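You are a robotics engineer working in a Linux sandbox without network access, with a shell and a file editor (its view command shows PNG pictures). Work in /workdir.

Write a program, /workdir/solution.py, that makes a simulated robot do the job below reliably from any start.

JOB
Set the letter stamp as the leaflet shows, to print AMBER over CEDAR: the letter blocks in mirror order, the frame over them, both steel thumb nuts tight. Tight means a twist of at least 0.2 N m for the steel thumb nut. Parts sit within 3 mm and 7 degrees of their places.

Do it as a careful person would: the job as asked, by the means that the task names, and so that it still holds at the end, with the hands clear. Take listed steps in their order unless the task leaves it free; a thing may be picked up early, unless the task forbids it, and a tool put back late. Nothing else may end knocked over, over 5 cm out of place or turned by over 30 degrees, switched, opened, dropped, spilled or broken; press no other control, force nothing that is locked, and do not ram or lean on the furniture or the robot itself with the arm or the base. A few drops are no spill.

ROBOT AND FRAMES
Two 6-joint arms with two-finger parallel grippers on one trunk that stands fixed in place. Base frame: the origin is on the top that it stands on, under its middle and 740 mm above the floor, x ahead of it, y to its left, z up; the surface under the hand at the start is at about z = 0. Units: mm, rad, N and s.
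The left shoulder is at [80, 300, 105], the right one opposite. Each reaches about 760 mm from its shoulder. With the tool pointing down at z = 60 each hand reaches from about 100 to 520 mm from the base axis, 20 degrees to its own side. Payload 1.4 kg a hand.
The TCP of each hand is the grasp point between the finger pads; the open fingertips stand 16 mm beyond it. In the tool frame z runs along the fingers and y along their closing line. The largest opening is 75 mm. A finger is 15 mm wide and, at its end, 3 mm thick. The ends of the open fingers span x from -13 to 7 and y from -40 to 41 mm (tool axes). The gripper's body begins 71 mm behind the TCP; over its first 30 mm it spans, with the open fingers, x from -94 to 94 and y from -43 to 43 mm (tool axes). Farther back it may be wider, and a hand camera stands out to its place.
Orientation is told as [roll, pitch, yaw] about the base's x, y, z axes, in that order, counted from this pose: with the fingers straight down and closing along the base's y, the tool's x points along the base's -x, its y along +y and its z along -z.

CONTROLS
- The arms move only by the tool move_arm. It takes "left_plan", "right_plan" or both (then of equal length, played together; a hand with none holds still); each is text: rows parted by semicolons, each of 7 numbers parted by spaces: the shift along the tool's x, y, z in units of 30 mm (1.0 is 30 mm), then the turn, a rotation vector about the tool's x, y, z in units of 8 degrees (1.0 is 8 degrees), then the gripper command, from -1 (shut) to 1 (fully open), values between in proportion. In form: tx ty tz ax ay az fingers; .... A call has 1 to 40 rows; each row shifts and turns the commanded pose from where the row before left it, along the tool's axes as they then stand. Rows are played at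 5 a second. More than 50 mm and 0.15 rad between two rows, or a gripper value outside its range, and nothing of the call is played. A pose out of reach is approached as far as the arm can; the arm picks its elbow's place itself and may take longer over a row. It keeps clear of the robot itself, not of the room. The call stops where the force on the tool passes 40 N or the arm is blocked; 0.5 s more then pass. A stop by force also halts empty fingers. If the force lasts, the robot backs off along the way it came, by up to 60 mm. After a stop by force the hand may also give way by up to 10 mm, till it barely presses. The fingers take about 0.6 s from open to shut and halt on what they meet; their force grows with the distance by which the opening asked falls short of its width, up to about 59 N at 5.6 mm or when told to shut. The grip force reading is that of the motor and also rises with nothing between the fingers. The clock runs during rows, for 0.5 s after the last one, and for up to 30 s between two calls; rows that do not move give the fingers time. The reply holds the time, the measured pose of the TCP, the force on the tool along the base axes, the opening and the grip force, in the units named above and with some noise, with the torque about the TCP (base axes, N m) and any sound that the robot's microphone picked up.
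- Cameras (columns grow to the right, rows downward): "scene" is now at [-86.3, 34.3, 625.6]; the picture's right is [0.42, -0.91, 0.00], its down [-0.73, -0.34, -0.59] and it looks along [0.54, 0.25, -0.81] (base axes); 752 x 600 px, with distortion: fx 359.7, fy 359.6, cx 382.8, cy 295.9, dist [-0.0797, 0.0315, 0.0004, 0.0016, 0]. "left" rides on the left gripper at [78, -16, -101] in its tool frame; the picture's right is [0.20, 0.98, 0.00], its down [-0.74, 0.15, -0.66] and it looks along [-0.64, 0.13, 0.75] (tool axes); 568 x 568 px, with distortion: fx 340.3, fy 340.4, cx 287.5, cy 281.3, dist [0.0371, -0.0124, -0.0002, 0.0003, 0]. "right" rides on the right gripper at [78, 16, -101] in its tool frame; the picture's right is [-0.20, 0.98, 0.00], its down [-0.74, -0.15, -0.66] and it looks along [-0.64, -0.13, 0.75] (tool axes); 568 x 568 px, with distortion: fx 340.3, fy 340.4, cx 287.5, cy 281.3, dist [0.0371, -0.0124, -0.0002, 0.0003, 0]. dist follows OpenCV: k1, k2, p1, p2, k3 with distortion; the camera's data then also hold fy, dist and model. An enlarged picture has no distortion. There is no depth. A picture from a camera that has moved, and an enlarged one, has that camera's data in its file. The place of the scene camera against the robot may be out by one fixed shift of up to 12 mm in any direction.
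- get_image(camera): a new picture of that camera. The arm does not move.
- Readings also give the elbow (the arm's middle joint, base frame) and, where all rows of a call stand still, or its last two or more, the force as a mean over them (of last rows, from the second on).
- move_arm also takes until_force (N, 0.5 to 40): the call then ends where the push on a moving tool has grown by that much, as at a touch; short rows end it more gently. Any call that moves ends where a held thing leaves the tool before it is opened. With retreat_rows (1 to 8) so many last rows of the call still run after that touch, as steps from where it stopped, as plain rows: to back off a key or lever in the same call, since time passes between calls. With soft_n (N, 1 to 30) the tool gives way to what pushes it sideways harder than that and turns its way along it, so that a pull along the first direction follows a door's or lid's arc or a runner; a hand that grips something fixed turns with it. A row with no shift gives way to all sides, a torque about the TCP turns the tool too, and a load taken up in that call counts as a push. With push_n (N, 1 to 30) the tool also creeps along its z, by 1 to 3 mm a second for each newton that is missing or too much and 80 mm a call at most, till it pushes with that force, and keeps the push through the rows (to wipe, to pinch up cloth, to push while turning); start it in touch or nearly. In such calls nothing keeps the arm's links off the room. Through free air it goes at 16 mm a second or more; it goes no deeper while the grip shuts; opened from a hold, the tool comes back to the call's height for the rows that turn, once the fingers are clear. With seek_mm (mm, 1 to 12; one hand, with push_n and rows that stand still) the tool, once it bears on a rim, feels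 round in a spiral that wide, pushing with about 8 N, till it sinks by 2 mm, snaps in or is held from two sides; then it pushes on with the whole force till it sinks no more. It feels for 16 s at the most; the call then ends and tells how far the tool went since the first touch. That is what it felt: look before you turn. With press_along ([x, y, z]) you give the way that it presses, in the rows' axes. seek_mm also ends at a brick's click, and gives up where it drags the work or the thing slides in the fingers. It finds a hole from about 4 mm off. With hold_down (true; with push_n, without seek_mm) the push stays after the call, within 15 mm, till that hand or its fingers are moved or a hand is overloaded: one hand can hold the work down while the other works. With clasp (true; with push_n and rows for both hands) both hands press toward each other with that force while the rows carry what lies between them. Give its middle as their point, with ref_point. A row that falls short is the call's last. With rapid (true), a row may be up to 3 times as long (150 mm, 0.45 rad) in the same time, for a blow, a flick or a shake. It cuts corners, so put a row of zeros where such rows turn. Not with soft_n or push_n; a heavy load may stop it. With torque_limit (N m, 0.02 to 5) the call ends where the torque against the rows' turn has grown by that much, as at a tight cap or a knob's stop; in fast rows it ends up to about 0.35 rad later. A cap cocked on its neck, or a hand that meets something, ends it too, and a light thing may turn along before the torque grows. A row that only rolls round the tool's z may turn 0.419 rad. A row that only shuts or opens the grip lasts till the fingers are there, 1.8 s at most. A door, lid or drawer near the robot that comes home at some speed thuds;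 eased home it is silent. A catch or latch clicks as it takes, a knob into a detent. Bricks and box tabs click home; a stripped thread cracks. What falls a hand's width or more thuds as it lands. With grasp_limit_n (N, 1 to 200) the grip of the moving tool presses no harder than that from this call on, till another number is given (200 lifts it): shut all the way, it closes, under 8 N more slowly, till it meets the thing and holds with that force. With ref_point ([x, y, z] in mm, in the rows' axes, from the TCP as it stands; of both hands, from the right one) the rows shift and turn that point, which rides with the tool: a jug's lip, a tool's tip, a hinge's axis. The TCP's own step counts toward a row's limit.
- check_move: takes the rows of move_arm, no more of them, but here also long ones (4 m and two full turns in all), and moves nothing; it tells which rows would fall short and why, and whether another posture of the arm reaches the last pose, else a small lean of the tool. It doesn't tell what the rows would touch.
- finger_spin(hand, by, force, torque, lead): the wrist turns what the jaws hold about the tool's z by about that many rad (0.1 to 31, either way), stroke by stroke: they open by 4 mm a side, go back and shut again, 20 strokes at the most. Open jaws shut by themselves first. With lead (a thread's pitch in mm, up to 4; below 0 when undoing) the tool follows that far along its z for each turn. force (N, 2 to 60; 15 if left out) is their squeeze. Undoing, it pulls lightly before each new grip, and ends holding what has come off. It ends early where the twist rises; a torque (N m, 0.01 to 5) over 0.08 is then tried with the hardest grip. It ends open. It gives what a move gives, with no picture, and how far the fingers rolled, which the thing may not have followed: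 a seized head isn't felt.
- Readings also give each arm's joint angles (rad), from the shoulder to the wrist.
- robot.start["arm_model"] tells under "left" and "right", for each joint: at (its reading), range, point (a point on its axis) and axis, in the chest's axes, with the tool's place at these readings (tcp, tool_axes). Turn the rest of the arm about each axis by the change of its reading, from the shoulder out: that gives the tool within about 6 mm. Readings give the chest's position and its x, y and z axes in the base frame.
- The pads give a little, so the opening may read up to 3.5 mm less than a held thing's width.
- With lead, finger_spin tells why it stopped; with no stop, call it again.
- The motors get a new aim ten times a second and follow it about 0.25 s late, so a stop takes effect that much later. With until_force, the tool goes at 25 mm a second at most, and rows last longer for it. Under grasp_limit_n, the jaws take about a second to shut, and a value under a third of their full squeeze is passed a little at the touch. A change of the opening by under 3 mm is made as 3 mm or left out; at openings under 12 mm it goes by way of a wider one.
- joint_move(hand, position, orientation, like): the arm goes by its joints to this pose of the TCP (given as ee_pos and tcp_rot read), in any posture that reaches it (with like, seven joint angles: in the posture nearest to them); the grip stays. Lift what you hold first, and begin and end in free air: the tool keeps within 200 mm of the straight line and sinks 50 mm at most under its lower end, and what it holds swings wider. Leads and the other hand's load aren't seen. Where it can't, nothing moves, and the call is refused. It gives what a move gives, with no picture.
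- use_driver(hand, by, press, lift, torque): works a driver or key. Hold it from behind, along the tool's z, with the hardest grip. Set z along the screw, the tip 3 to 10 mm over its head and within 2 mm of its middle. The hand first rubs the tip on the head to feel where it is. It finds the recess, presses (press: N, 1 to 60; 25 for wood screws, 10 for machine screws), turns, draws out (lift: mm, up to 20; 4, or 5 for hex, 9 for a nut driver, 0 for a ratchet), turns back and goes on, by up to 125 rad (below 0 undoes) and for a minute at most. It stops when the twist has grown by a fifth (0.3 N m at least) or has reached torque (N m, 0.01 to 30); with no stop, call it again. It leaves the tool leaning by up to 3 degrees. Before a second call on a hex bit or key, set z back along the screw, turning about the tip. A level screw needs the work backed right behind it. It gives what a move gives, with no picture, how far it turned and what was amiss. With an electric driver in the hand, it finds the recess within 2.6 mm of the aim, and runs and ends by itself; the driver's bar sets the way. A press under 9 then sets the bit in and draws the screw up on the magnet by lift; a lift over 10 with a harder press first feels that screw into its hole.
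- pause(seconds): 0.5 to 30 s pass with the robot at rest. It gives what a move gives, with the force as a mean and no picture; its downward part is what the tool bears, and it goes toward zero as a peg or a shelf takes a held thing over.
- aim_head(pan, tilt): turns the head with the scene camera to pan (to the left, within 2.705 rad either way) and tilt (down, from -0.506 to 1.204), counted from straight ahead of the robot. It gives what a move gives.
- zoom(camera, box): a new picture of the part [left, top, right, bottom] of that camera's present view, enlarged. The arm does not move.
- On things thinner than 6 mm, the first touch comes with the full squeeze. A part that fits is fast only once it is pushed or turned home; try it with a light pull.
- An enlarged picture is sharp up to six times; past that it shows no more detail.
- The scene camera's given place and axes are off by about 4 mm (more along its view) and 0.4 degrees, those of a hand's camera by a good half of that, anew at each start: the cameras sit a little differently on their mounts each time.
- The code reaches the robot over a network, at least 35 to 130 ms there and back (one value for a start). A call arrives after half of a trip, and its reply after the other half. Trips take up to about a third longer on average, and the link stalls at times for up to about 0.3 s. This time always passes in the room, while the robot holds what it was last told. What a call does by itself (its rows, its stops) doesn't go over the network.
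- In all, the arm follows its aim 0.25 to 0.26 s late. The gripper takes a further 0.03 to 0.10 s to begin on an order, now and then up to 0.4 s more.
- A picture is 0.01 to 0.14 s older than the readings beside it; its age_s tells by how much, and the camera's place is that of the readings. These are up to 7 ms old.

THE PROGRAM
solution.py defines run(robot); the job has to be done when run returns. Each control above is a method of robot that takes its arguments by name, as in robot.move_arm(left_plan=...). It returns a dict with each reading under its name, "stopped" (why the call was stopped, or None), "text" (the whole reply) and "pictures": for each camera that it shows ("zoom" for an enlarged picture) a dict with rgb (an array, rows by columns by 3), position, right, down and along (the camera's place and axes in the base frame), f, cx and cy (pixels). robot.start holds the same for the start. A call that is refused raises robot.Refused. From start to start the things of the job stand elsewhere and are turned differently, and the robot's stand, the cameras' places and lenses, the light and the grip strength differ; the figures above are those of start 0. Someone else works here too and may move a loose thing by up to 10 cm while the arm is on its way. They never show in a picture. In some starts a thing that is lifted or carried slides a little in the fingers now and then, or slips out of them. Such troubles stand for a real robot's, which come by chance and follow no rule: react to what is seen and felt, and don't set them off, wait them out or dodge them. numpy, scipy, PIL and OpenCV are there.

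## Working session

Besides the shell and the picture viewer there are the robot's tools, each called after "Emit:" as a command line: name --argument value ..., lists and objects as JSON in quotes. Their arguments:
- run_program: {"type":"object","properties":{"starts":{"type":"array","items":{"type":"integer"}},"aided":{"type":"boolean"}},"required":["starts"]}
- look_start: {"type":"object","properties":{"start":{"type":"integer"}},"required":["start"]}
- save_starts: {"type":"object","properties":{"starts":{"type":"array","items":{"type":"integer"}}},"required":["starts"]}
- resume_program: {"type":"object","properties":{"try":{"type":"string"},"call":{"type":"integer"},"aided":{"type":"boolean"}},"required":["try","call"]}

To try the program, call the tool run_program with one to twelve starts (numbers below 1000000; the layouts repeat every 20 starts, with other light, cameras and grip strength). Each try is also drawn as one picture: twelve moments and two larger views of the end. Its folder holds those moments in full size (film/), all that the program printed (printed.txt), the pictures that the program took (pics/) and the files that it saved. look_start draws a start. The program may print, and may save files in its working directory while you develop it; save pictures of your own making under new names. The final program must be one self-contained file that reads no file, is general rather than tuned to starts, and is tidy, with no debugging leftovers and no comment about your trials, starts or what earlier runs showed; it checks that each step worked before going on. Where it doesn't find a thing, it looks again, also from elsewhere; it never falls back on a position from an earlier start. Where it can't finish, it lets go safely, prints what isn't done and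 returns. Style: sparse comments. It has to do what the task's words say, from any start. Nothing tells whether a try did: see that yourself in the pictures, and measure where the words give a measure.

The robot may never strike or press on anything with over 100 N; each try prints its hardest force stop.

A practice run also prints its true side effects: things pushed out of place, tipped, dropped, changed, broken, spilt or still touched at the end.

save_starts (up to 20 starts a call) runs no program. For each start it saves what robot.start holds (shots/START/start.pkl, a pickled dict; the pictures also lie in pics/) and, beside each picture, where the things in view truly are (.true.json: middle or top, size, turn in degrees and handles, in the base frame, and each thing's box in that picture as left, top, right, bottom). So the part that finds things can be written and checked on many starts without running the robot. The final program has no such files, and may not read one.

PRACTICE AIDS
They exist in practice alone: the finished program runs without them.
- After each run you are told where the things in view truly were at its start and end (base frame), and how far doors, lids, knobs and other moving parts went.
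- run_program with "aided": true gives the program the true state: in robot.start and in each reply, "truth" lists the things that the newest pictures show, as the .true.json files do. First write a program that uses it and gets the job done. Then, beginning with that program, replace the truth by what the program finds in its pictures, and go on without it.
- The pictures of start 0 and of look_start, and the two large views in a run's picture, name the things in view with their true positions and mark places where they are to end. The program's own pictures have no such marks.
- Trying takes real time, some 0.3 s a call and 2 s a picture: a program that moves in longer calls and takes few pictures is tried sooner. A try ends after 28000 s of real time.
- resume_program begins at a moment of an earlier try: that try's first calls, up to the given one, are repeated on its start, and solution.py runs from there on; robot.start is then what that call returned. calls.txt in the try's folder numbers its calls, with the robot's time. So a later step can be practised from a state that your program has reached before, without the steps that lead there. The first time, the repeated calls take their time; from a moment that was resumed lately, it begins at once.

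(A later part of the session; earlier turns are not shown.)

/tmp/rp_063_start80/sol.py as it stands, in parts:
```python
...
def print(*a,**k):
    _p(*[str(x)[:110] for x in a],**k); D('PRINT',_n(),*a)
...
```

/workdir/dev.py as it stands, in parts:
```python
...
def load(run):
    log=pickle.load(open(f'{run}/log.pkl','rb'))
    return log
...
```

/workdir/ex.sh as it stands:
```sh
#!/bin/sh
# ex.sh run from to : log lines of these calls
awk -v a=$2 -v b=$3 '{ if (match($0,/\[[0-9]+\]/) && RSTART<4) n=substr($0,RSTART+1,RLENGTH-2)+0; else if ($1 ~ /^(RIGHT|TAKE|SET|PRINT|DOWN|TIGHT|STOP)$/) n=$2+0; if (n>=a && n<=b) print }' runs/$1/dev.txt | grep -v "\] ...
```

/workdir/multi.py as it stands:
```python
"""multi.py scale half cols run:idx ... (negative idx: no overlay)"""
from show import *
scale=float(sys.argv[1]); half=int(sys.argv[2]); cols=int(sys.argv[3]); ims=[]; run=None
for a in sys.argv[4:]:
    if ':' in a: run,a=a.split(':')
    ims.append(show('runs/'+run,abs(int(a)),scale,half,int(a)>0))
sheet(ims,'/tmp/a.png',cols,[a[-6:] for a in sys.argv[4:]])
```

```bash
cd /workdir && ./ex.sh 064_start97 440 700 120 | grep -v "sight\|grip\|seat \|in_hand\|gather" | awk '{printf "%s | ", $0} END{print ""}' | sed 's/stroke None//g; s/twist/t/g' | fold -w 4000; ./py - <<'E'
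import pickle,numpy as np
log=pickle.load(open('runs/064_start97/log.pkl','rb'))
for i in range(536,556):
    n,k,r=log[i]; print(i,n,r.get('right_ee_pos'),r.get('right_tcp_rot'),r.get('right_wrist_force'),r.get('right_width'),r.get('right_joint angles'), k.get('right_plan','').count(';')+1)
E
```

```text
 [440]  [2.3, 3.0, 0.1] 0.05 24.5 |  [445]  [0.9, 1.3, -3.1] 0.02 24.3 |  [450]  [-1.0, 0.5, -0.6] 0.08 24.5 |  [455]  [-1.8, 0.5, -0.3] 0.02 24.7 |  [460]  [0.6, 4.0, 0.3] 0.06 24.8 |  [465]  [1.9, 2.9, 0.7] 0.04 24.5 |  STOP 470 stopped in row 11 (right hand): the torque grew by the amount asked; the commanded pose is now the measured on |  [470] stroke stopped in row 11 (right hand) [-0.9, -0.4, 0.0] -0.1 24.1 |  [474] settled [-1.07 -0.4 -1.08 0.46 0.11 -0.75] |  [480] t 0.21 |  [481] t 0.21 |  [482] t 0.18 |  [483] t 0.16 |  [484] t 0.2 |  [485] t 0.27 |  [486] t 0.29 |  [487] t 0.36 |  [488] t 0.38 |  [489] t 0.4 |  [490] t 0.48 |  [491] t 0.5 | TIGHT 493 | TAKE 493 nut right lean 7 |  [495] find nut [-0.58 3.34 0.01 0. 0. 0. ] 0.1 |  [497] find nut [-0.1 -0.1 -0. -0. -0. 0.09] 0.1 |  [497] settled [0.34 -0.31 0.5 -0.28 0.04 0.23] |  [510] settled [-0.14 -0.68 -0. 0.14 0.02 -0.09] |  try 511 [0.0, 1.8, 3.9] | SET 515 nut |  [519] settled [-0.65 -0.37 -1.28 -0.43 -0.01 -0.03] |  [525]  [0.0, 4.9, 0.1] 0.05 24.8 |  [530]  [-1.4, 4.4, 0.2] 0.1 24.5 |  [539]  [-2.1, 2.2, -0.6] 0.08 24.5 |  [544]  [-2.9, 3.0, -2.0] 0.03 25.0 |  [554]  [1.9, 2.4, 0.3] 0.04 24.5 |  [559]  [-0.3, 2.8, 0.6] 0.09 24.1 |  [564]  [-0.3, 3.5, -2.0] 0.06 24.7 |  [569]  [0.3, 4.3, 0.0] 0.03 24.8 |  [574]  [-1.1, 4.5, -1.1] 0.08 24.5 |  [579]  [1.2, 4.5, -2.1] 0.02 24.5 |  [589]  [0.9, 3.9, 0.7] 0.03 24.8 |  [596]  [-3.7, 2.2, 0.1] 0.08 24.7 |  [603]  [0.2, 2.3, -0.4] 0.05 24.3 |  [608]  [-0.9,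 2.5, -1.6] 0.03 24.5 |  [613]  [-1.8, 2.6, -0.5] 0.05 24.8 |  [618]  [-3.0, 0.4, -3.6] 0.06 24.5 |  [623]  [0.8, 3.8, 0.0] 0.01 24.5 |  [628]  [-1.4, 3.1, -4.3] 0.02 24.7 |  [633]  [-0.7, 2.7, 1.0] 0.08 24.8 |  [642]  [0.0, 3.9, 0.2] 0.09 24.5 |  [651]  [-0.3, 1.7, -1.1] 0.05 24.3 |  [656]  [-1.4, 0.2, -3.1] 0.09 24.8 |  STOP 666 stopped in row 4 (right hand): the torque grew by the amount asked; the commanded pose is now the measured one |  [666] stroke stopped in row 4 (right hand): [-1.2, 0.3, -0.6] -0.04 24.7 |  [674] settled [1.56 -0.31 -0.04 -0.1 0.09 0.06] |  [680] t 0.13 |  [681] t 0.17 |  [682] t 0.21 |  [683] t 0.28 |  [684] t 0.38 |  [685] t 0.42 |  [686] t 0.45 | TIGHT 688 |  survey R(179.1,-140.3,12.0,138) E(167.7,-129.6,12.0,138) B(156.1,-119.5,12.0,138) M(144.2,-109.0,12.0,138) A(132.6,-98. | PRINT 699 Done: the stamp is set and both nuts are tight. | 
536 move_arm [115.5, -99.0, 60.8] [0.026, 0.054, 1.744] [0.2, 2.5, 0.6] 34.4 [1.374, 0.005, 0.0, 2.091, 1.107, 1.566, -0.37] 3
537 zoom None None None None None 1
538 move_arm [114.7, -99.5, 60.7] [0.03, 0.049, 1.742] [-1.2, -0.4, 0.6] 24.5 [1.374, 0.0, 0.0, 2.094, 1.105, 1.56, -0.368] 7
539 move_arm [105.7, -102.0, 57.9] [-0.047, 0.044, 0.028] [-2.1, 2.2, -0.6] 24.5 [1.134, -0.108, 0.0, 2.208, 1.105, 1.552, 1.105] 15
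540 move_arm [106.4, -102.0, 59.1] [-0.044, 0.042, 0.023] [0.5, 0.6, -0.7] 34.4 [1.131, -0.113, 0.0, 2.208, 1.105, 1.553, 1.108] 2
541 move_arm [115.2, -101.2, 59.7] [0.029, 0.064, 1.766] [-0.3, -1.2, -0.4] 34.4 [1.377, 0.007, 0.0, 2.094, 1.11, 1.567, -0.387] 19
542 zoom None None None None None 1
543 move_arm [114.2, -100.9, 59.8] [0.029, 0.064, 1.766] [1.2, -0.5, 0.3] 24.8 [1.382, 0.007, 0.0, 2.094, 1.112, 1.567, -0.382] 7
544 move_arm [106.9, -98.3, 56.9] [-0.028, 0.051, 0.024] [-2.9, 3.0, -2.0] 25.0 [1.126, -0.106, 0.0, 2.211, 1.086, 1.539, 1.1] 15
545 move_arm [107.6, -101.4, 58.0] [-0.04, 0.047, 0.019] [-0.5, 0.6, -2.1] 34.0 [1.122, -0.11, 0.0, 2.208, 1.1, 1.546, 1.101] 2
546 move_arm [115.7, -101.0, 59.4] [0.032, 0.061, 1.766] [-0.1, 2.2, 0.8] 34.0 [1.375, 0.005, 0.0, 2.096, 1.108, 1.566, -0.391] 19
547 zoom None None None None None 1
548 move_arm [120.4, -91.7, 61.8] [0.032, 0.047, 1.756] [-1.2, -1.8, -0.2] 34.0 [1.358, 0.03, 0.0, 2.059, 1.108, 1.56, -0.398] 7
549 zoom None None None None None 1
550 move_arm [118.4, -93.2, 60.5] [0.035, 0.051, 1.764] [0.1, 0.5, -1.0] 34.0 [1.367, 0.028, 0.0, 2.068, 1.107, 1.559, -0.396] 4
551 zoom None None None None None 1
552 move_arm [115.9, -94.0, 60.8] [0.033, 0.051, 1.768] [0.0, 1.0, 0.3] 34.0 [1.375, 0.023, 0.0, 2.073, 1.105, 1.559, -0.391] 3
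553 move_arm [116.5, -93.9, 61.0] [0.028, 0.047, 1.761] [0.0, -0.7, 0.3] 24.7 [1.374, 0.017, 0.0, 2.075, 1.103, 1.562, -0.387] 7
554 move_arm [108.5, -97.6, 58.3] [-0.049, 0.035, 0.047] [1.9, 2.4, 0.3] 24.5 [1.14, -0.089, 0.0, 2.187, 1.103, 1.564, 1.093] 15
555 move_arm [108.4, -97.8, 58.3] [-0.05, 0.039, 0.044] [-0.6, -1.7, -0.5] 34.6 [1.138, -0.087, 0.0, 2.185, 1.105, 1.56, 1.094] 2
```

```bash
cd /workdir && ./ex.sh 064_start97 515 600 120 | grep "sight\|stroke" | cut -c1-100; ./py multi.py 1.0 284 3 064_start97:537 542 547 551 577 582
```

```text
 [515] sight right holder [-0.04, 0.35, 0.11, -0.05, 0.06, 0.04]), 0.81, 334) 0.8
 [517] sight right holder [-0.1 , 0.44, 0.46, 1.34, 0.09, 0.14]), 0.85, 368) 0.7
 [519] sight right holder [0.52, -0.23, -0.05, 0.16, 0.01, -0.15]), 0.86, 351) 0.5
 [523] sight right holder [-0.16, 0.81, 0.49, 0.18, 0.02, -0.18]), 0.79, 362) 0.7
 [525] stroke None [0.0, 4.9, 0.1] 0.05 24.8
 [528] sight right holder [0.6 , 1.29, 1.36, 0.34, 0.09, -0.61]), 0.81, 351) 0.9
 [530] stroke None [-1.4, 4.4, 0.2] 0.1 24.5
 [533] sight right holder [1.08, 1.99, 0.81, 0.37, 0.39, -1.41]), 0.79, 352) 0.7
 [535] sight right holder [0.12, 0.33, 0.34, 1.01, -0.2 , -0.13]), 0.82, 366) 1.0
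 [537] sight right holder [0.09, 0.38, 0.05, 0.15, 0.05, -0.03]), 0.82, 361) 0.7
 [539] stroke None [-2.1, 2.2, -0.6] 0.08 24.5
 [542] sight right holder [1.04, 2.13, 0.84, 1.22, 0.54, -1.11]), 0.82, 368) 1.0
 [544] stroke None [-2.9, 3.0, -2.0] 0.03 25.0
 [547] sight right holder [2.21, 4.33, 1.12, 1.09, 0.64, -3.22]), 0.8, 366) 0.8
 [549] sight right holder [-0.28, 0.58, 0.24, 0.26, -0.08, 0.06]), 0.85, 358) 0.7
 [551] sight right holder [-0.65, 0.42, 0.12, 0.13, 0.03, 0. ]), 0.85, 364) 0.9
 [554] stroke None [1.9, 2.4, 0.3] 0.04 24.5
 [557] sight right holder [2.07, 0.36, 1.37, 0.66, 0.21, -0.64]), 0.83, 353) 0.7
 [559] stroke None [-0.3, 2.8, 0.6] 0.09 24.1
 [562] sight right holder [0.75, 0.59, 1.34, 0.59, 0.07, -0.15]), 0.82, 359) 0.8
 [564] stroke None [-0.3, 3.5, -2.0] 0.06 24.7
 [567] sight right holder [0.23, 1. , 1.15, 0.72, 0.13, -0.51]), 0.83, 362) 0.9
 [569] stroke None [0.3, 4.3, 0.0] 0.03 24.8
 [572] sight right holder [0.39, 1.06, 1.33, 0.5 , 0.09, -0.34]), 0.81, 368) 0.7
 [574] stroke None [-1.1, 4.5, -1.1] 0.08 24.5
 [577] sight right holder [1.21, 2.03, 1.22, 0.62, 0.17, -1.29]), 0.81, 360) 0.9
 [579] stroke None [1.2, 4.5, -2.1] 0.02 24.5
 [582] sight right holder [2.16, 3.6 , 1.11, 0.93, 0.28, -2.36]), 0.81, 346) 0.8
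 [584] sight right holder [-0.07, 0.05, 0.34, 0.16, -0. , -0.08]), 0.86, 352) 0.5
 [586] sight right holder [-0.87, 0.32, -0.05, 0.08, 0.01, 0.18]), 0.86, 352) 0.5
 [589] stroke None [0.9, 3.9, 0.7] 0.03 24.8
 [592] sight right holder [1.51, 1.2 , 1.23, 0.74, 0.37, -0.33]), 0.85, 346) 0.6
 [594] sight right holder [0.32, 0.14, -0.08, 0.49, -0.04, 0.01]), 0.86, 353) 0.5
 [596] stroke None [-3.7, 2.2, 0.1] 0.08 24.7
 [599] sight right holder [0.3 , 0.97, 1.46, 0.99, 0.08, -0.14]), 0.86, 365) 0.5
```

```bash
cd /workdir && wc -l src/*.py && cat src/g_job.py
```

```text
   142 src/a_geom.py
   353 src/b_vision.py
   260 src/c_parts.py
   274 src/d_hand.py
   613 src/e_world.py
   181 src/f_plan.py
   478 src/g_job.py
  2301 total


# ---------------------------------------------------------------- the job

class Job:
    def __init__(self, robot):
        self.robot, self.world = robot, World(robot)
        self.planner = Planner(self.world)
        self.troubles = (Trouble, robot.Refused, ArithmeticError, LookupError, ValueError, cv2.error)
        self.holder, self.tray = self.world.holder, self.world.tray
        self.hand, self.goal, self.tight = None, None, set()

    # getting about and looking

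    def park(self, hand):
        outward = math.copysign(1, hand.chain.point[0, 1])
        hand.check(hand.run(hand.way(hand.reachable(hand.unpolar(outward * rad(15), 200, 165, 0, -.1, 0)), 165)))

    def use(self, hand):
        if self.hand not in (None, hand):
            self.park(self.hand)
        fresh, self.hand = self.hand is not hand, hand
        return fresh

    def look(self, mark, lens='wide', without=None):
        """Takes a picture and places it by a landmark; away from the landmarks it does without."""
        world, view = self.world, self.hand.picture(lens)
        if not world.sight(self.hand, view, mark, without):
            if mark.outside(self.hand.T[:3, 3]) < 12:
                raise Trouble('the %s is not where it was' % mark.name)
            world.sight(self.hand, view, self.tray if mark is self.holder else self.holder)
        return view

    def look_around(self, mark, enough):
        """Looks at a landmark from several sides with the hands' cameras, till enough() is known."""
        world, options = self.world, []
        for hand, side, along in itertools.product(world.hands, (-1, 1), (0, -.6, .6)):
            T = mark.T @ hand_down(along * mark.half[0], side * (mark.half[1] + 9), 95, side * (along - math.pi / 2))
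            options.append((self.planner.strain(hand, T, 0) + abs(along), len(options), hand, T))
        for cost, _, hand, T in sorted(options)[:6]:
            if enough() or cost == math.inf:
                break
            self.use(hand)
            hand.check(hand.run(hand.way(hand.command(T), 150), rest=2))
            view = self.look(mark)
            if not world.oriented:
                world.orient(view)
            if world.missing():
                middle = view.on_level((view.w / 2, view.h / 3), 20)[0]
                world.gather(view, middle, 80)
                world.gather_fallen([(view, middle)])

    # carrying

    def call(self, hand, T, mark):
        """Puts a hand to work near T. One that is new here first looks from higher up, and then this gives True."""
        fresh = self.use(hand) or not hand.knows(T)
        if fresh:
            high = hand.reachable(shifted(hand.command(T), (100 - T[2, 3]) * UP))
            hand.check(hand.run(hand.way(high, 165) + hand.wind_up(high, high, 0), rest=2))
            self.look(mark)
        return fresh

    def arrive(self, hand, T, mark, opening):
        self.goal = T
        self.call(hand, T, mark)
        hand.opening = opening
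        hand.come_to(hand.command(T), 7, CLEAR + 22)

    def settle(self, goal, rise, tolerance):
        """Corrects the hand's pose till it is at goal(), which takes a fresh look each time."""
        hand = self.hand
        for attempt in range(7):
            miss = gap(goal(), hand.T)
            error = max(norm(miss[:2]), deg(abs(miss[5])), deg(norm(miss[3:5])) - 1.5 + tolerance)
            if error < tolerance + (0, 0, .15, .3, .6, .9, 2.5)[attempt]:
                return miss
            if norm(miss[3:]) > .6:
                break
            hand.come_to(nudged(hand.aim, miss * (.65 if attempt and norm(miss[:2]) < 1.5 else 1)), rise)
            if hand.push > 20:
                break
        raise Trouble('the %s hand does not get to its place' % hand.side)

    def take(self, hand, part, grip):
        mark, closing = part.base, (part.T @ grip.T)[:3, 1]
        back, rise = (UP - closing * closing[2]) / math.sqrt(1 - closing[2] ** 2), 19.
        self.arrive(hand, shifted(part.T @ grip.T, rise * back), mark, grip.opening)

        def goal():
            self.world.find(part, self.look(mark, without=part))
            return shifted(part.T @ grip.T, rise * back)

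        self.world.awkward.append(part.T[:3, 3])
        miss = self.settle(goal, 6, 1.5)
        height = hand.T[2, 3] + miss[2] - rise * back[2]
        hand.slide(back * (miss[2] / back[2] - rise), rest=1)
        if hand.T[2, 3] > height + 8:
            raise Trouble('something is in the way to the %s' % part.label)
        if not hand.grip(grip.width) and hand.width > grip.width and part.name in LETTERS:
            hand.set_opening(grip.opening, 4)
            hand.slide(2.5 * UP, rest=1)
            hand.grip(grip.width)
        if not (hand.holds(grip.width) or part.name == 'fallen letter' and 11 < hand.width < 22):
            raise Trouble('the %s was not gripped' % part.label)
        view = self.look(mark, without=part)
        part.home = mark, part.local
        part.put(part.T, hand)
        part.square()
        part.gripped = part.local
        self.world.in_hand(part, view if part.name == 'frame' else hand.picture('close'), standing=True)
        part.gripped = part.local
        self.world.awkward = [p for p in self.world.awkward if norm((p - part.T[:3, 3])[:2]) > 15]

    def lift_over(self, part, T):
        """Carries the held part to the pose T, clear of what stands on the way."""
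        hand, self.goal = self.hand, T @ inv(part.local)
        extra = 0 if hand.knows(self.goal) else 12
        hand.slide(10 * UP, 4)
        hand.come_to(hand.reachable(hand.command(shifted(self.goal, extra * UP))), 6,
                     CLEAR + 4 + extra + norm(part.local[:3, 3]))

    def set_down(self, part, mark, stop):
        """Stands the held part at a stop, which is given in the axes of a landmark."""
        hand = self.hand

        def goal(height):
            return shifted(mark.T @ stop, height * UP) @ inv(part.local)

        if part.name in FALLEN:
            return self.lay_down(part, goal(9))
        hand.come_to(hand.command(goal(10)), 3, 0 if norm(gap(goal(0), hand.T)[:2]) < 15 else CLEAR + 30)
        view = self.look(mark)
        self.world.in_hand(part, view if part.name == 'frame' else hand.picture('close'))
        hand.come_to(nudged(hand.aim, gap(goal(3), hand.T)), 2)
        self.look(mark)
        hand.slide((0, 0, gap(goal(-.5), hand.T)[2]), 2, rest=1)
        part.put(flat(*part.T[:2, 3], stop[2, 3], yaw_of(part.T)), mark)
        hand.set_opening(min(75, hand.width + 10), 4)
        hand.slide(22 * UP)

    def lay_down(self, part, above):
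        """Lowers the held part from a pose till the wrist feels it touch, and lets it drop onto a face."""
        hand, forces, self.goal = self.hand, [], above
        hand.slide(10 * UP, 4)
        hand.come_to(hand.command(above), 6, TALL + 20)
        while len(forces) < 3 or (forces[-1] < np.median(forces[:3]) + 4.5 and len(forces) < 13):
            hand.slide(-1.5 * UP, rest=2)
            forces.append(hand.push)
        hand.slide(1.5 * UP)
        self.world.parts.remove(part)
        hand.set_opening(hand.width + 14, 4)
        hand.slide(40 * UP, 5)

    def stand_up(self, part):
        """Looks at a fallen part from a second side, then puts it in a free place, upright or nearer to that."""
        middle, options = part.T[:3, 3], []
        for hand, yaw, lean in itertools.product(self.world.hands, range(0, 360, 15), (0, -14, 14)):
            T = pose(middle) @ Grip(0, 45, yaw, lean).T
            parallax = norm(np.cross(*((e - middle) / norm(e - middle) for e in (part.eye, apply(T, (78, 0, -101))))))
            options.append((self.planner.strain(hand, T, 10) + 10 * max(0., .65 - parallax) + abs(lean) / 14, hand, T))
        cost, hand, T = min(options, key=lambda option: option[0])
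        if cost < math.inf:
            self.arrive(hand, T, part.base, 60)
            view = self.look(part.base, without=part)
            found = self.world.tumbled(part.name, view, part.T[:3, 3], 18, part)
            if not found:
                self.world.awkward.append(middle)
                raise Trouble('the %s is not where it was' % part.label)
            part.put(found[0][1])
        leg = self.planner.righting(part, self.hand)
        if not leg.hand:
            raise Trouble('no hand gets at the %s' % part.label)
        mark = self.world.nearest(leg.goal[:3, 3])
        stop = inv(mark.T) @ leg.goal
        self.take(leg.hand, part, leg.grip)
        self.set_down(part, mark, stop)

    def fetch(self, name, target, places, grips, any_grips):
        """Takes a part in a grip that suits one of some places on a landmark; gives that part and place."""
        for _ in range(9):
            goals = [target.T @ place for place in places]
            legs = [(self.planner.route(p, goals, grips, any_grips, self.hand), p) for p in self.world.loose(name)]
            leg, part = min(legs, key=lambda c: c[0].cost, default=(Leg(), None))
            if not leg.hand:
                break
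            mark, goal = part.base, inv(target.T if leg.last else part.base.T) @ leg.goal
            if self.call(leg.hand, part.T @ leg.grip.T, mark):
                continue
            self.take(leg.hand, part, leg.grip)
            if leg.last:
                return part, goal
            self.set_down(part, mark, goal)
        raise Trouble('no %s can be brought to the %s' % (label(name), target.name))

    # assembling

    def insert(self, part, entry, sink, tolerance, play):
        """Lowers the held part from the pose entry, where it first meets the holder, till it is seen to be in.
        Gives False if it doesn't go in or has slid by more than play in the fingers."""
        hand, clear = self.hand, 5 if part.name == 'frame' else 3
        (rise, enough), aside = (20, 3) if part.name in LETTERS else (12, sink - 1.8), np.zeros(3)

        def goal(height):
            if part.name == 'frame':
                self.world.in_hand(part, hand.picture())
                self.look(self.holder, 'close')
            else:
                self.world.in_hand(part, self.look(self.holder, 'close'))
            return shifted(self.holder.T @ entry, aside + height * UP) @ inv(part.local)

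        # The frame stops short of the holder, which it would hide from the camera.
        short = math.copysign(50, apply(inv(self.holder.T), self.tray.T[:3, 3])[1]) * (part.name == 'frame')
        self.lift_over(part, self.holder.T @ shifted(entry, (0, short, 23)))
        self.look(self.holder)
        hand.come_to(nudged(hand.aim, gap(goal(clear + 1), hand.T)), rise, 0)
        for offset in (0, 0, .9, -.9, 1.7, -1.7):
            aside = offset * hand.T[:3, 0] * (1, 1, 0)
            miss = self.settle(lambda: goal(clear), rise, tolerance)
            if miss[2] < -6:
                raise Trouble('something is in the way of the %s' % part.label)
            if part.slid() > play:
                break
            hover = hand.aim
            hand.slide((0, 0, miss[2] - clear - sink), 1.5, rest=1)
            after = gap(goal(0), hand.T)
            if 1.5 < after[2] < sink - 1.5:
                hand.slide(-2.5 * UP, 1.5, rest=1)
                after = gap(goal(0), hand.T)
            if after[2] > enough:
                return True
            hand.come_to(nudged(hover, after * (1, 1, 0, 0, 0, 0) + miss * (0, 0, 1, 1, 1, 1)), rise, 0)
        return False

    def mount(self, name, entries, grips, any_grips, sink, tolerance, play):
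        """Brings a part to one of the entries of its seat and sets it in by about sink mm."""
        for _ in range(3):
            part, entry = self.fetch(name, self.holder, entries, grips, any_grips)
            if self.insert(part, entry, sink, tolerance, play):
                return part
            self.set_down(part, *part.home)
        raise Trouble('the %s does not go into its place' % label(name))

    def leave(self, part, seat, opening):
        """Lets go of a part over its seat and checks that it sits there."""
        self.hand.set_opening(opening, 4)
        part.base, part.local, part.seat = self.holder, SEATS[seat][1], seat
        self.hand.slide(24 * UP, 5, rest=2)
        self.world.check_seat(seat, self.look(self.holder, 'wide' if part.name == 'frame' else 'close', part))
        if not self.world.seated(seat):
            raise Trouble('the %s does not sit in its place' % part.label)

    def set_row(self, row):
        """Fills five pockets from one end, so that the fingers have a neighbour on one side only."""
        def cost(side):
            name, pocket = SEATS[row[2]]
            goals, grips = [self.holder.T @ pocket], letter_grips((0, 180), (side,))
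            return min([self.planner.route(part, goals, grips, letter_grips(), self.hand).cost
                        for part in self.world.loose(name)], default=0)

        seated = self.world.seated
        side = -1 if seated(row[0]) else 1 if seated(row[-1]) else min((-1, 1), key=cost)
        for seat in row[::-side]:
            if not seated(seat):
                name, pocket = SEATS[seat]
                grips = letter_grips((0, 180), [s for s in (-1, 1) if seat + s in row and seated(seat + s)])
                part = self.mount(name, [shifted(pocket, POCKET_DEPTH * UP)], grips, letter_grips(), 6, .6, 3.5)
                self.leave(part, seat, 21)

    def set_frame(self, seat):
        """A frame that has fallen where the fingers have no room beside it goes back onto its rails by its bar."""
        part = self.world.loose('frame')[0]
        at = part.T[:3, 3]
        floor = RIM if self.holder.outside(at) < 5 else TRAY_FLOOR if self.tray.outside(at) < 30 else 0
        grips = frame_grips(at[2] - floor)
        if self.world.upset and self.planner.leg(part, part.T, [part.T], grips, None).cost > 10:
            rails = [flat(*RAILS_AT, RAILS, yaw) for yaw in (0, math.pi)]
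            part, stop = self.fetch('frame', self.tray, rails, BAR_GRIPS, ())
            self.set_down(part, self.tray, stop)
            grips = frame_grips(RAILS - TRAY_FLOOR)
        part = self.mount('frame', [flat(0, 0, STUD_TOP, yaw) for yaw in (0, math.pi)], grips, grips, 8, .7, 30)
        tips = apply(self.hand.T, box_corners((-5.7, -30, TIP), (7.3, 30, TIP)))[:, 2].min()
        self.hand.slide((0, 0, RIM + 1.5 - min(tips, part.T[2, 3])), 1.5, rest=1)
        self.leave(part, seat, 70)
        self.press_frame(self.world.seated(seat))

    def press_frame(self, frame):
        """Pushes the frame home, should it hang on the way, with the shut fingers between the rows."""
        leg = self.planner.leg(frame, frame.T, [frame.T], frame_grips(.8), self.hand)
        if leg.hand:
            def goal():
                self.look(self.holder, without=frame)
                return self.holder.T @ above

            above = flat(0, 0, RIM + FRAME_TOP + 18, 0) @ leg.grip.T
            self.arrive(leg.hand, self.holder.T @ above, self.holder, 0)
            miss = self.settle(goal, 6, 2)
            leg.hand.slide((0, 0, miss[2] - 21), 2, rest=1)
            self.leave(frame, frame.seat, 0)

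    def set_nut(self, seat):
        entries = [flat(SEATS[seat][1][0, 3], 0, STUD_TOP, yaw) for yaw in np.radians(np.arange(0, 360, 30))]
        self.leave(self.mount('nut', entries, NUT_GRIPS, NUT_GRIPS, NUT_LEAD, .7, 6), seat, 34)

    def tighten(self, nut):
        """Runs a nut down stroke by stroke, then turns it slowly till the wrist feels it tight."""
        hand, first, last = self.planner.stroke(nut.T, self.hand)
        grip, first = Grip(25.4, NUT_BOSS + 1.5, 0, 0, 0), first - .2

        def at(yaw, rise=0.):
            return shifted(flat(*nut.T[:3, 3], yaw), rise * UP) @ grip.T

        def arc(start, end, step=.14):
            yaws = np.linspace(start, end, math.ceil(abs(end - start) / step) + 2)[1:]
            return [nudged(hand.command(at(yaw)), lag) for yaw in yaws]

        def look(rise=0.):
            view = self.look(self.holder, 'close', nut)
            fit = best_fit('nut', view, [nut.T], doubt((.1, .1, 1, .005, .005, 1e-4)), self.world.around(nut))
            if fit.support < .5:
                raise Trouble('the nut is not on its stud')
            nut.local = shifted(nut.local, gap(fit.T, nut.T)[2] * UP)
            return at(first, rise)

        def straddle():
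            self.arrive(hand, at(first, 18), self.holder, 34)
            miss = self.settle(lambda: look(18), 6, 1.5)
            hand.slide((0, 0, miss[2] - 18))
            lag[:5] = np.clip(gap(hand.aim, hand.command(at(first))), -8, 8)[:5]

        def release():
            hand.set_opening(34, 4)
            hand.slide(24 * UP, 5)

        def regrip():
            hand.set_opening(34)
            yaw = first + wrap(hand_yaw(hand.T) - first + 2) - 2
            hand.check(hand.run(arc(yaw, first + .2) + arc(first + .2, first), rest=1))
            for _ in range(3):
                miss = gap(look(), hand.T)
                if norm(miss[:2]) > 10:
                    raise Trouble('the fingers have left the nut')
                if norm(miss[:2]) < 2.2 and abs(miss[2]) < 2:
                    break
                lag[:3] += miss[:3] * .7
                hand.check(hand.run(hand.line(nudged(hand.command(at(first)), lag), 2), rest=1))
            if not hand.grip(grip.width):
                raise Trouble('the nut was not gripped')

        frame, free, turned, stops, lag = self.world.seated(10), [.05], 0., 0, np.zeros(6)
        straddle()
        while turned < 75 and stops < 6:
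            regrip()
            stopped = hand.run(arc(first, last), rest=1, torque_limit=.25)
            twist = hand.reply[hand.side + '_torque'][2]
            turned += first - last
            if stopped:
                stops += 1
                release()
                straddle()
            if not stopped and twist < np.median(free) + .15:
                free.append(twist)
            elif nut.T[2, 3] < frame.T[2, 3] + FRAME_TOP + 3.5:
                regrip()
                twists = [0.]
                for M in arc(first, first - .7, .05):
                    hand.check(hand.run([M], rest=2))
                    twists.append(hand.reply[hand.side + '_torque'][2] - np.median(free))
                    if min(twists[-2:]) > .36:
                        break
                if np.minimum(twists[1:], twists[:-1]).max() > .26:
                    release()
                    frame.local, nut.local = (SEATS[part.seat][1] for part in (frame, nut))
                    return self.tight.add(nut.seat)
        raise Trouble('the nut does not get tight')

    # the whole

    def back_off(self):
        """Takes the working hand out of the way, with what it still holds."""
        hand, part = self.hand, self.world.held()
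        if hand:
            hand.run([], rest=2)
            if part and hand.width < 7:
                self.world.parts.remove(part)
                self.world.upset = True
            if not self.world.held():
                hand.set_opening(min(75, hand.width + 7), 4)
            hand.slide(max(0., 80 - hand.T[2, 3]) * UP, 5)
            self.park(hand)
            self.hand = hand if self.world.held() else None

    def take_stock(self, attempt):
        """Gets the hands clear and empty, and finds where everything is. Where the job makes no headway,
        the hands find their bearings anew."""
        world = self.world
        self.back_off()
        for hand in world.hands:
            if not hand.lenses:
                self.park(hand)
                hand.find_fingers()
        world.survey(*((0, 1), (.3, .95), (-.3, .95))[attempt % 3])
        if world.held():
            self.set_down(world.held(), *world.held().home)
        if attempt and attempt % (6 if world.upset else 2) == 0:
            for hand in world.hands:
                hand.forget()
        self.look_around(self.holder, lambda: world.oriented)
        for mark in (self.tray, self.holder):
            self.look_around(mark, lambda: world.fallen() or not world.missing())
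        if not world.oriented:
            raise Trouble("the holder's red strip is not in sight")
        self.tight = {seat for seat in self.tight if world.seated(seat)}

    def undone(self):
        return ['the %s is not in its place' % label(name) if not self.world.seated(seat) else 'a nut is not tight'
                for seat, (name, _) in enumerate(SEATS)
                if not self.world.seated(seat) or (name == 'nut' and seat not in self.tight)
                ] + ['the spare letter %s is not in its place' % name for name in self.world.strays()]

    def next_stage(self):
        """Does the letters, or else the frame and the nuts; what is done is checked before more is put over it."""
        seated = self.world.seated
        if self.world.fallen():
            return self.stand_up(min(self.world.fallen(), key=lambda part: self.planner.righting(part, self.hand).cost))
        if not all(seated(seat) for seat in range(10)):
            if seated(10):
                raise Trouble('a letter is not seen under the frame')
            for row in (range(5), range(5, 10)):
                self.set_row(row)
            return
        if not seated(10):
            if not self.world.loose('frame'):
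                raise Trouble('the frame is not in sight')
            self.set_frame(10)
        elif seated(10).T[2, 3] > RIM + 2 and not (seated(11) or seated(12)):
            self.press_frame(seated(10))
        for seat in (11, 12):
            if not seated(seat):
                self.set_nut(seat)
            if seat not in self.tight:
                self.tighten(seated(seat))
        for name in self.world.strays():
            part, stop = self.fetch(name, self.tray, [self.world.spares[name]], letter_grips(), letter_grips())
            self.set_down(part, self.tray, stop)

    def let_go(self):
        """Lowers what is still held till it touches, and opens the hand."""
        hand, part = self.hand, self.world.held()
        if part:
            mark, stop = part.home
            T = mark.T @ stop @ inv(part.local)
            hand.come_to(hand.command(shifted(T, 25 * UP)), 3, CLEAR + 30)
            hand.run(hand.line(hand.command(T), 2), until_force=8)
            self.world.parts.remove(part)
        self.back_off()

    def run(self):
        stuck, left = 0, math.inf
        while stuck <= (12 if self.world.upset else 6):
            try:
                self.take_stock(stuck)
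                if not self.undone():
                    return print('Done: the stamp is set and both nuts are tight.')
                self.next_stage()
            except self.troubles as trouble:
                print('Looking again:', trouble)
                self.planner.setbacks += [self.goal] if self.hand and self.goal is not None else []
            stuck, left = (0 if len(self.undone()) < left else stuck + 1), min(left, len(self.undone()))
        try:
            self.let_go()
        except self.troubles as trouble:
            print('While letting go:', trouble)
        print('Not done:', '; '.join(self.undone()) or 'the last check')


def run(robot):
    Job(robot).run()
```

```bash
cd /workdir && cat src/d_hand.py && cat x22.py && cat build.sh
```

```text
# ---------------------------------------------------------------- what is believed, the cameras and the hands

class Trouble(Exception):
    """A step didn't work."""


class Belief:
    """One Kalman filter over the errors of arms and cameras and the places of tray and holder."""

    def __init__(self):
        self.x, self.P = np.zeros(0), np.zeros((0, 0))

    def add(self, spread):
        block = slice(len(self.x), len(self.x) + len(spread))
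        self.x = np.r_[self.x, np.zeros(len(spread))]
        self.P = np.pad(self.P, (0, len(spread)))
        self.loosen(block, spread)
        return block

    def loosen(self, block, spread, keep=1.):
        self.x[block] *= keep
        self.P[block] *= keep
        self.P[:, block] *= keep
        self.P[block, block] += np.diag(np.square(spread))

    def learn(self, C, S, moved, information):
        """Takes in a fit that moved a pose whose error is C x, with the covariance S before the fit."""
        gain = self.P @ C.T @ np.linalg.inv(S)
        self.x += gain @ moved
        self.P -= gain @ (S - np.linalg.inv(np.linalg.inv(S) + information)) @ gain.T


class Head:
    """The scene camera."""

    def __init__(self, robot, belief):
        self.robot, self.belief = robot, belief
        self.block = belief.add([8, 8, 8] + [rad(.5)] * 3)
        self.wide = None

    @property
    def T(self):
        return nudged(self.wide.given, self.belief.x[self.block])

    def basis(self):
        return np.eye(6)

    def place(self, view):
        view.T = nudged(view.given, self.belief.x[self.block])
        return view

    def aim(self, pan, tilt):
        self.robot.aim_head(pan=pan, tilt=tilt)
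        self.robot.pause(seconds=.5)
        self.belief.loosen(self.block, [1, 1, 1] + [rad(.1)] * 3)
        return self.picture()

    def picture(self):
        self.wide = View(self.robot.get_image(camera='scene')['pictures']['scene'])
        self.wide.balance()
        return self.place(self.wide)

    def zoom(self, points, margin):
        """An enlarged picture of some points and margin mm around them."""
        wide = self.place(self.wide)
        uv = wide.project(points)
        middle = (uv.min(0) + uv.max(0)) / 2
        half = np.ptp(uv, axis=0) / 2 + margin * wide.f / wide.local(points)[:, 2].mean()
        half = np.array([1.25, 1.]) * min(280., max(half[0] / 1.25, half[1], 40.))
        middle = np.clip(middle, half, (wide.w, wide.h) - half)
        box = [int(v) for v in (*(middle - half), *(middle + half))]
        return self.place(View(self.robot.zoom(camera='scene', box=box)['pictures']['zoom'], wide.cast))


class Hand:
    """One arm with its gripper and camera. Poses called M are as the arm reads them, those called T are true."""

    PLAY = np.array([1., 1., .8, rad(.3), rad(.3), rad(.3)])
    ERRORS = np.r_[[rad(2.2)] * 6, [rad(.7)] * 4, [1.] * 3, PLAY]

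    def __init__(self, robot, belief, side):
        start = robot.start
        self.robot, self.belief, self.side = robot, belief, side
        self.chain = Chain(start['arm_model'][side], pose(start['chest position'], np.array(start['chest axes']).T))
        self.block = belief.add(self.ERRORS)
        self.play = slice(self.block.stop - 6, self.block.stop)
        self.note(start)
        self.aim, self.opening = self.M, 75.
        self.lenses, self.mount, self.cast, self.visited = {}, np.eye(4), (0, 0), []

    def note(self, reply):
        self.reply = reply
        turned = Rotation.from_euler('xyz', reply[self.side + '_tcp_rot']).as_matrix()
        self.M = pose(reply[self.side + '_ee_pos'], turned @ TOOL_DOWN)
        self.width, self.push = reply[self.side + '_width'], reply[self.side + '_wrist_force'][2]

    def basis(self, M=None):
        """How the true pose depends on joint offsets, sag under the hand's weight, the arm's foot and play."""
        M = self.M if M is None else M
        J = self.chain.forward(self.chain.solve(M)[0])[1]
        lever = J[2] + np.cross(J[3:].T, M[:3, :3] @ (-25, 0, -120))[:, 2]
        return np.c_[J, J[:, 1:5] * lever[1:5] / (300, 300, 100, 100), np.eye(6)[:, :3], np.eye(6)]

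    def true(self, M):
        return nudged(M, self.basis(M) @ self.belief.x[self.block])

    @property
    def T(self):
        return self.true(self.M)

    def command(self, T):
        """The pose to ask for so that the hand truly gets to T."""
        M = T
        for _ in range(2):
            M = nudged(M, gap(T, self.true(M)))
        return M

    def knows(self, T):
        """Whether it has looked from about that pose before, so that its errors there are known."""
        return any(norm(gap(U, T) / (150, 150, 999, 1.1, 1.1, 1.1)) < 1 for U in self.visited)

    def forget(self):
        self.belief.loosen(self.block, self.ERRORS, 0.)
        self.visited = []

    # pictures

    def place(self, view):
        view.T = self.T @ self.mount @ self.lenses[view.lens]
        return view

    def picture(self, lens='wide'):
        if lens == 'wide':
            view = View(self.robot.get_image(camera=self.side)['pictures'][self.side])
            self.cast = view.balance(GRIPPER_IN_VIEW)
        else:
            view = View(self.robot.zoom(camera=self.side, box=CLOSE_UP)['pictures']['zoom'], self.cast)
        view.lens = lens
        self.M = view.given @ inv(self.lenses.setdefault(lens, inv(self.M) @ view.given))
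        view.T = self.mount @ self.lenses[lens]
        for hull in finger_hulls(self.width):
            view.cover(hull, .55 * view.f[0] / 140)
        self.visited.append(self.T)
        return self.place(view)

    def find_fingers(self):
        """Sets the camera's place on the gripper by where it sees the open fingers."""
        view = View(self.robot.get_image(camera=self.side)['pictures'][self.side])
        view.T = self.lenses.setdefault('wide', inv(self.M) @ view.given)
        shape, covariance = finger_shape(self.width), doubt([2.5] * 3 + [rad(.2)] * 3)
        guesses = [pose(U[:3, 3]) for U in search_edges(shape, [np.eye(4)], view, 9, keep=2)] + [np.eye(4)]
        fit = max((fit_edges(shape, U, [view], covariance, 5, prior=np.eye(4), spacing=7) for U in guesses),
                  key=lambda f: f.support)
        if fit.support > .75:
            self.mount = inv(fit.T)
        return fit.support > .75

    # moves

    def run(self, poses, openings=None, rest=0, **options):
        """Plays one row for each pose. Returns why it stopped early, if it did."""
        poses = list(poses) or [self.aim]
        openings = [self.opening] * len(poses) if openings is None else list(openings)
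        poses = [self.chain.nearest(M) for M in poses]
        steps = [(M, opening) for start, end, opening in zip([self.aim] + poses, poses, openings)
                 for M in self.line(end, 45, start)] + [(poses[-1], openings[-1])] * rest
        before, stopped = self.M, None
        for first in range(0, len(steps), 40):
            rows = []
            for M, self.opening in steps[first:first + 40]:
                step, self.aim = inv(self.aim) @ M, M
                rows.append((*step[:3, 3] / 30, *turn_vector(step) / rad(8), self.opening / 37.5 - 1))
            plan = ';'.join(' '.join('%.5f' % v for v in row) for row in rows)
            self.note(self.robot.move_arm(**{self.side + '_plan': plan}, **options))
            stopped, short = self.reply['stopped'], 'out of reach' in self.reply['text']
            if short and norm(gap(self.M, self.aim) * (1, 1, 1, 100, 100, 100)) > 20:
                stopped = stopped or 'out of reach'
            if stopped or short:
                self.aim = self.M
            if stopped:
                break
        self.moved(before)
        return stopped

    def moved(self, before):
        d = gap(self.M, before)
        keep = math.exp(-(norm(d[:3]) + 100 * norm(d[3:]) + 8) / 150)
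        self.belief.loosen(self.play, self.PLAY * math.sqrt(1 - keep ** 2), keep)

    def line(self, M, step=12., start=None, least=1):
        """Poses along the straight way to M."""
        start = self.aim if start is None else start
        d = gap(M, start)
        n = max(least, math.ceil(max(norm(d[:3]) / step, norm(d[3:]) / min(.145, step / 100))))
        return [nudged(start, d * (i + 1) / n) for i in range(n)]

    def reachable(self, M):
        """M, leant outward as far as the arm needs."""
        axis = np.cross(np.r_[M[:2, 3] - self.chain.point[0, :2], 0], UP)
        for lean in np.radians(np.arange(0, 62, 2.)):
            leant = nudged(M, np.r_[0, 0, 0, axis / norm(axis) * lean])
            if self.chain.solve(leant)[1] > .04:
                return leant
        return M

    def polar(self, M):
        """A pose as bearing, distance and height from the arm's foot, then lean and roll from that bearing."""
        d = M[:2, 3] - self.chain.point[0, :2]
        bearing = math.atan2(d[1], d[0])
        R = turn(-bearing * UP) @ M[:3, :3]
        lean = np.cross(-UP, R[:, 2])
        lean *= math.atan2(norm(lean), -R[2, 2]) / max(norm(lean), 1e-9)
        return np.array([bearing, norm(d), M[2, 3], lean[0], lean[1], hand_yaw(turn(-lean) @ R)])

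    def unpolar(self, bearing, distance, z, lean_x, lean_y, roll):
        local = pose((distance, 0, z), turn((lean_x, lean_y, 0)) @ turn(roll * UP) @ TOOL_DOWN)
        return flat(*self.chain.point[0, :2], 0, bearing) @ local

    def way(self, M, height):
        """Poses up to a height, round the arm's foot and down to M."""
        a, b = self.polar(self.aim), self.polar(M)
        top = (0, 0, 1, 0, 0, 0)
        corners = [a, a + np.multiply(top, max(0, height - a[2])), b + np.multiply(top, max(0, height - b[2])), b]
        poses = [self.aim]
        for (p, q), step in zip(zip(corners, corners[1:]), (14, 28, 18)):
            n = math.ceil(norm((q - p) * (p[1], 1, 1, 250, 250, 220)) / step * 1.3)
            for t in np.arange(1, n + 1) / max(n, 1):
                eased = t - .3 * math.sin(2 * math.pi * t) / (2 * math.pi)
                poses += self.line(self.reachable(self.unpolar(*(p + (q - p) * eased))), 40, poses[-1])
        return poses[1:]

    def wind_up(self, M, start, rise):
        """Poses that come down on M with the slack of the gears always taken up the same way."""
        above = shifted(M, rise * UP)
        q = self.chain.solve(above)[0]
        wound = nudged(above, self.chain.forward(q)[1] @ np.radians(WIND_UP))
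        return (self.line(wound, 10, start, 2) + [wound] + self.line(above, 10, wound, 3) + [above]
                + self.line(M, 6, above))

    def come_to(self, M, rise, height=None):
        """Comes down on M from rise mm above it; with a height, from afar and at that height."""
        if height is None:
            poses = self.line(shifted(self.aim, rise * UP), 10)
        else:
            poses = self.way(shifted(M, rise * UP), height)
        self.check(self.run(poses + self.wind_up(M, (poses or [self.aim])[-1], rise), rest=2))

    def slide(self, d, step=6., rest=0):
        self.check(self.run(self.line(shifted(self.aim, d), step), rest=rest))

    def check(self, stopped):
        if stopped:
            raise Trouble('the %s hand stopped: %s' % (self.side, stopped))

    def set_opening(self, opening, step=75.):
        start = self.width if self.opening < self.width else self.opening
        n = max(1, math.ceil(abs(opening - start) / step))
        openings = np.linspace(start, opening, n + 1)[1:]
        self.run([self.aim] * n, openings, rest=1)

    def grip(self, width):
        """Shuts the fingers gently on something of about that width; tells whether they hold it."""
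        openings = list(np.arange(self.opening - 3.1, width - 7, -3.1)) + [0.]
        self.run([self.aim] * len(openings), openings, rest=1)
        return self.holds(width)

    def holds(self, width):
        return width - 4.2 < self.width < width + 1.2


CLOSE_UP, GRIPPER_IN_VIEW = [137, 80, 437, 380], np.s_[440:540, 150:400]
WIND_UP = (1., 0, 0, 0, 2.1, 2.5)

class _Enough(BaseException): pass
_cs=World.check_seats
def _cs2(self,view):
    if PRESEAT and self.oriented and not self.lettered:
        self.parts=[p for p in self.parts if p.seat is None]+[Part(SEATS[s][0], self.holder.T@SEATS[s][1], self.holder, s) for s in range(10)]; self.lettered=True
    _cs(self,view)
World.check_seats=_cs2
_sv=World.survey
def _sv2(self,*a):
    _sv(self,*a)
World.survey=_sv2
_lv=Job.leave; _left=[0]
def _lv2(self,*a):
    _lv(self,*a); _left[0]+=1
    if _left[0]>=ENOUGH: raise _Enough
Job.leave=_lv2
_run3=run
def run(robot):
    try: _run3(robot)
    except _Enough: _p('enough')
PRESEAT,ENOUGH=True,1
#!/bin/sh
cd /workdir; cat src/*.py > solution.py
if [ "$1" != final ]; then cat devlog.py "$@" >> solution.py; fi
python -c "import ast;ast.parse(open('solution.py').read())"
```

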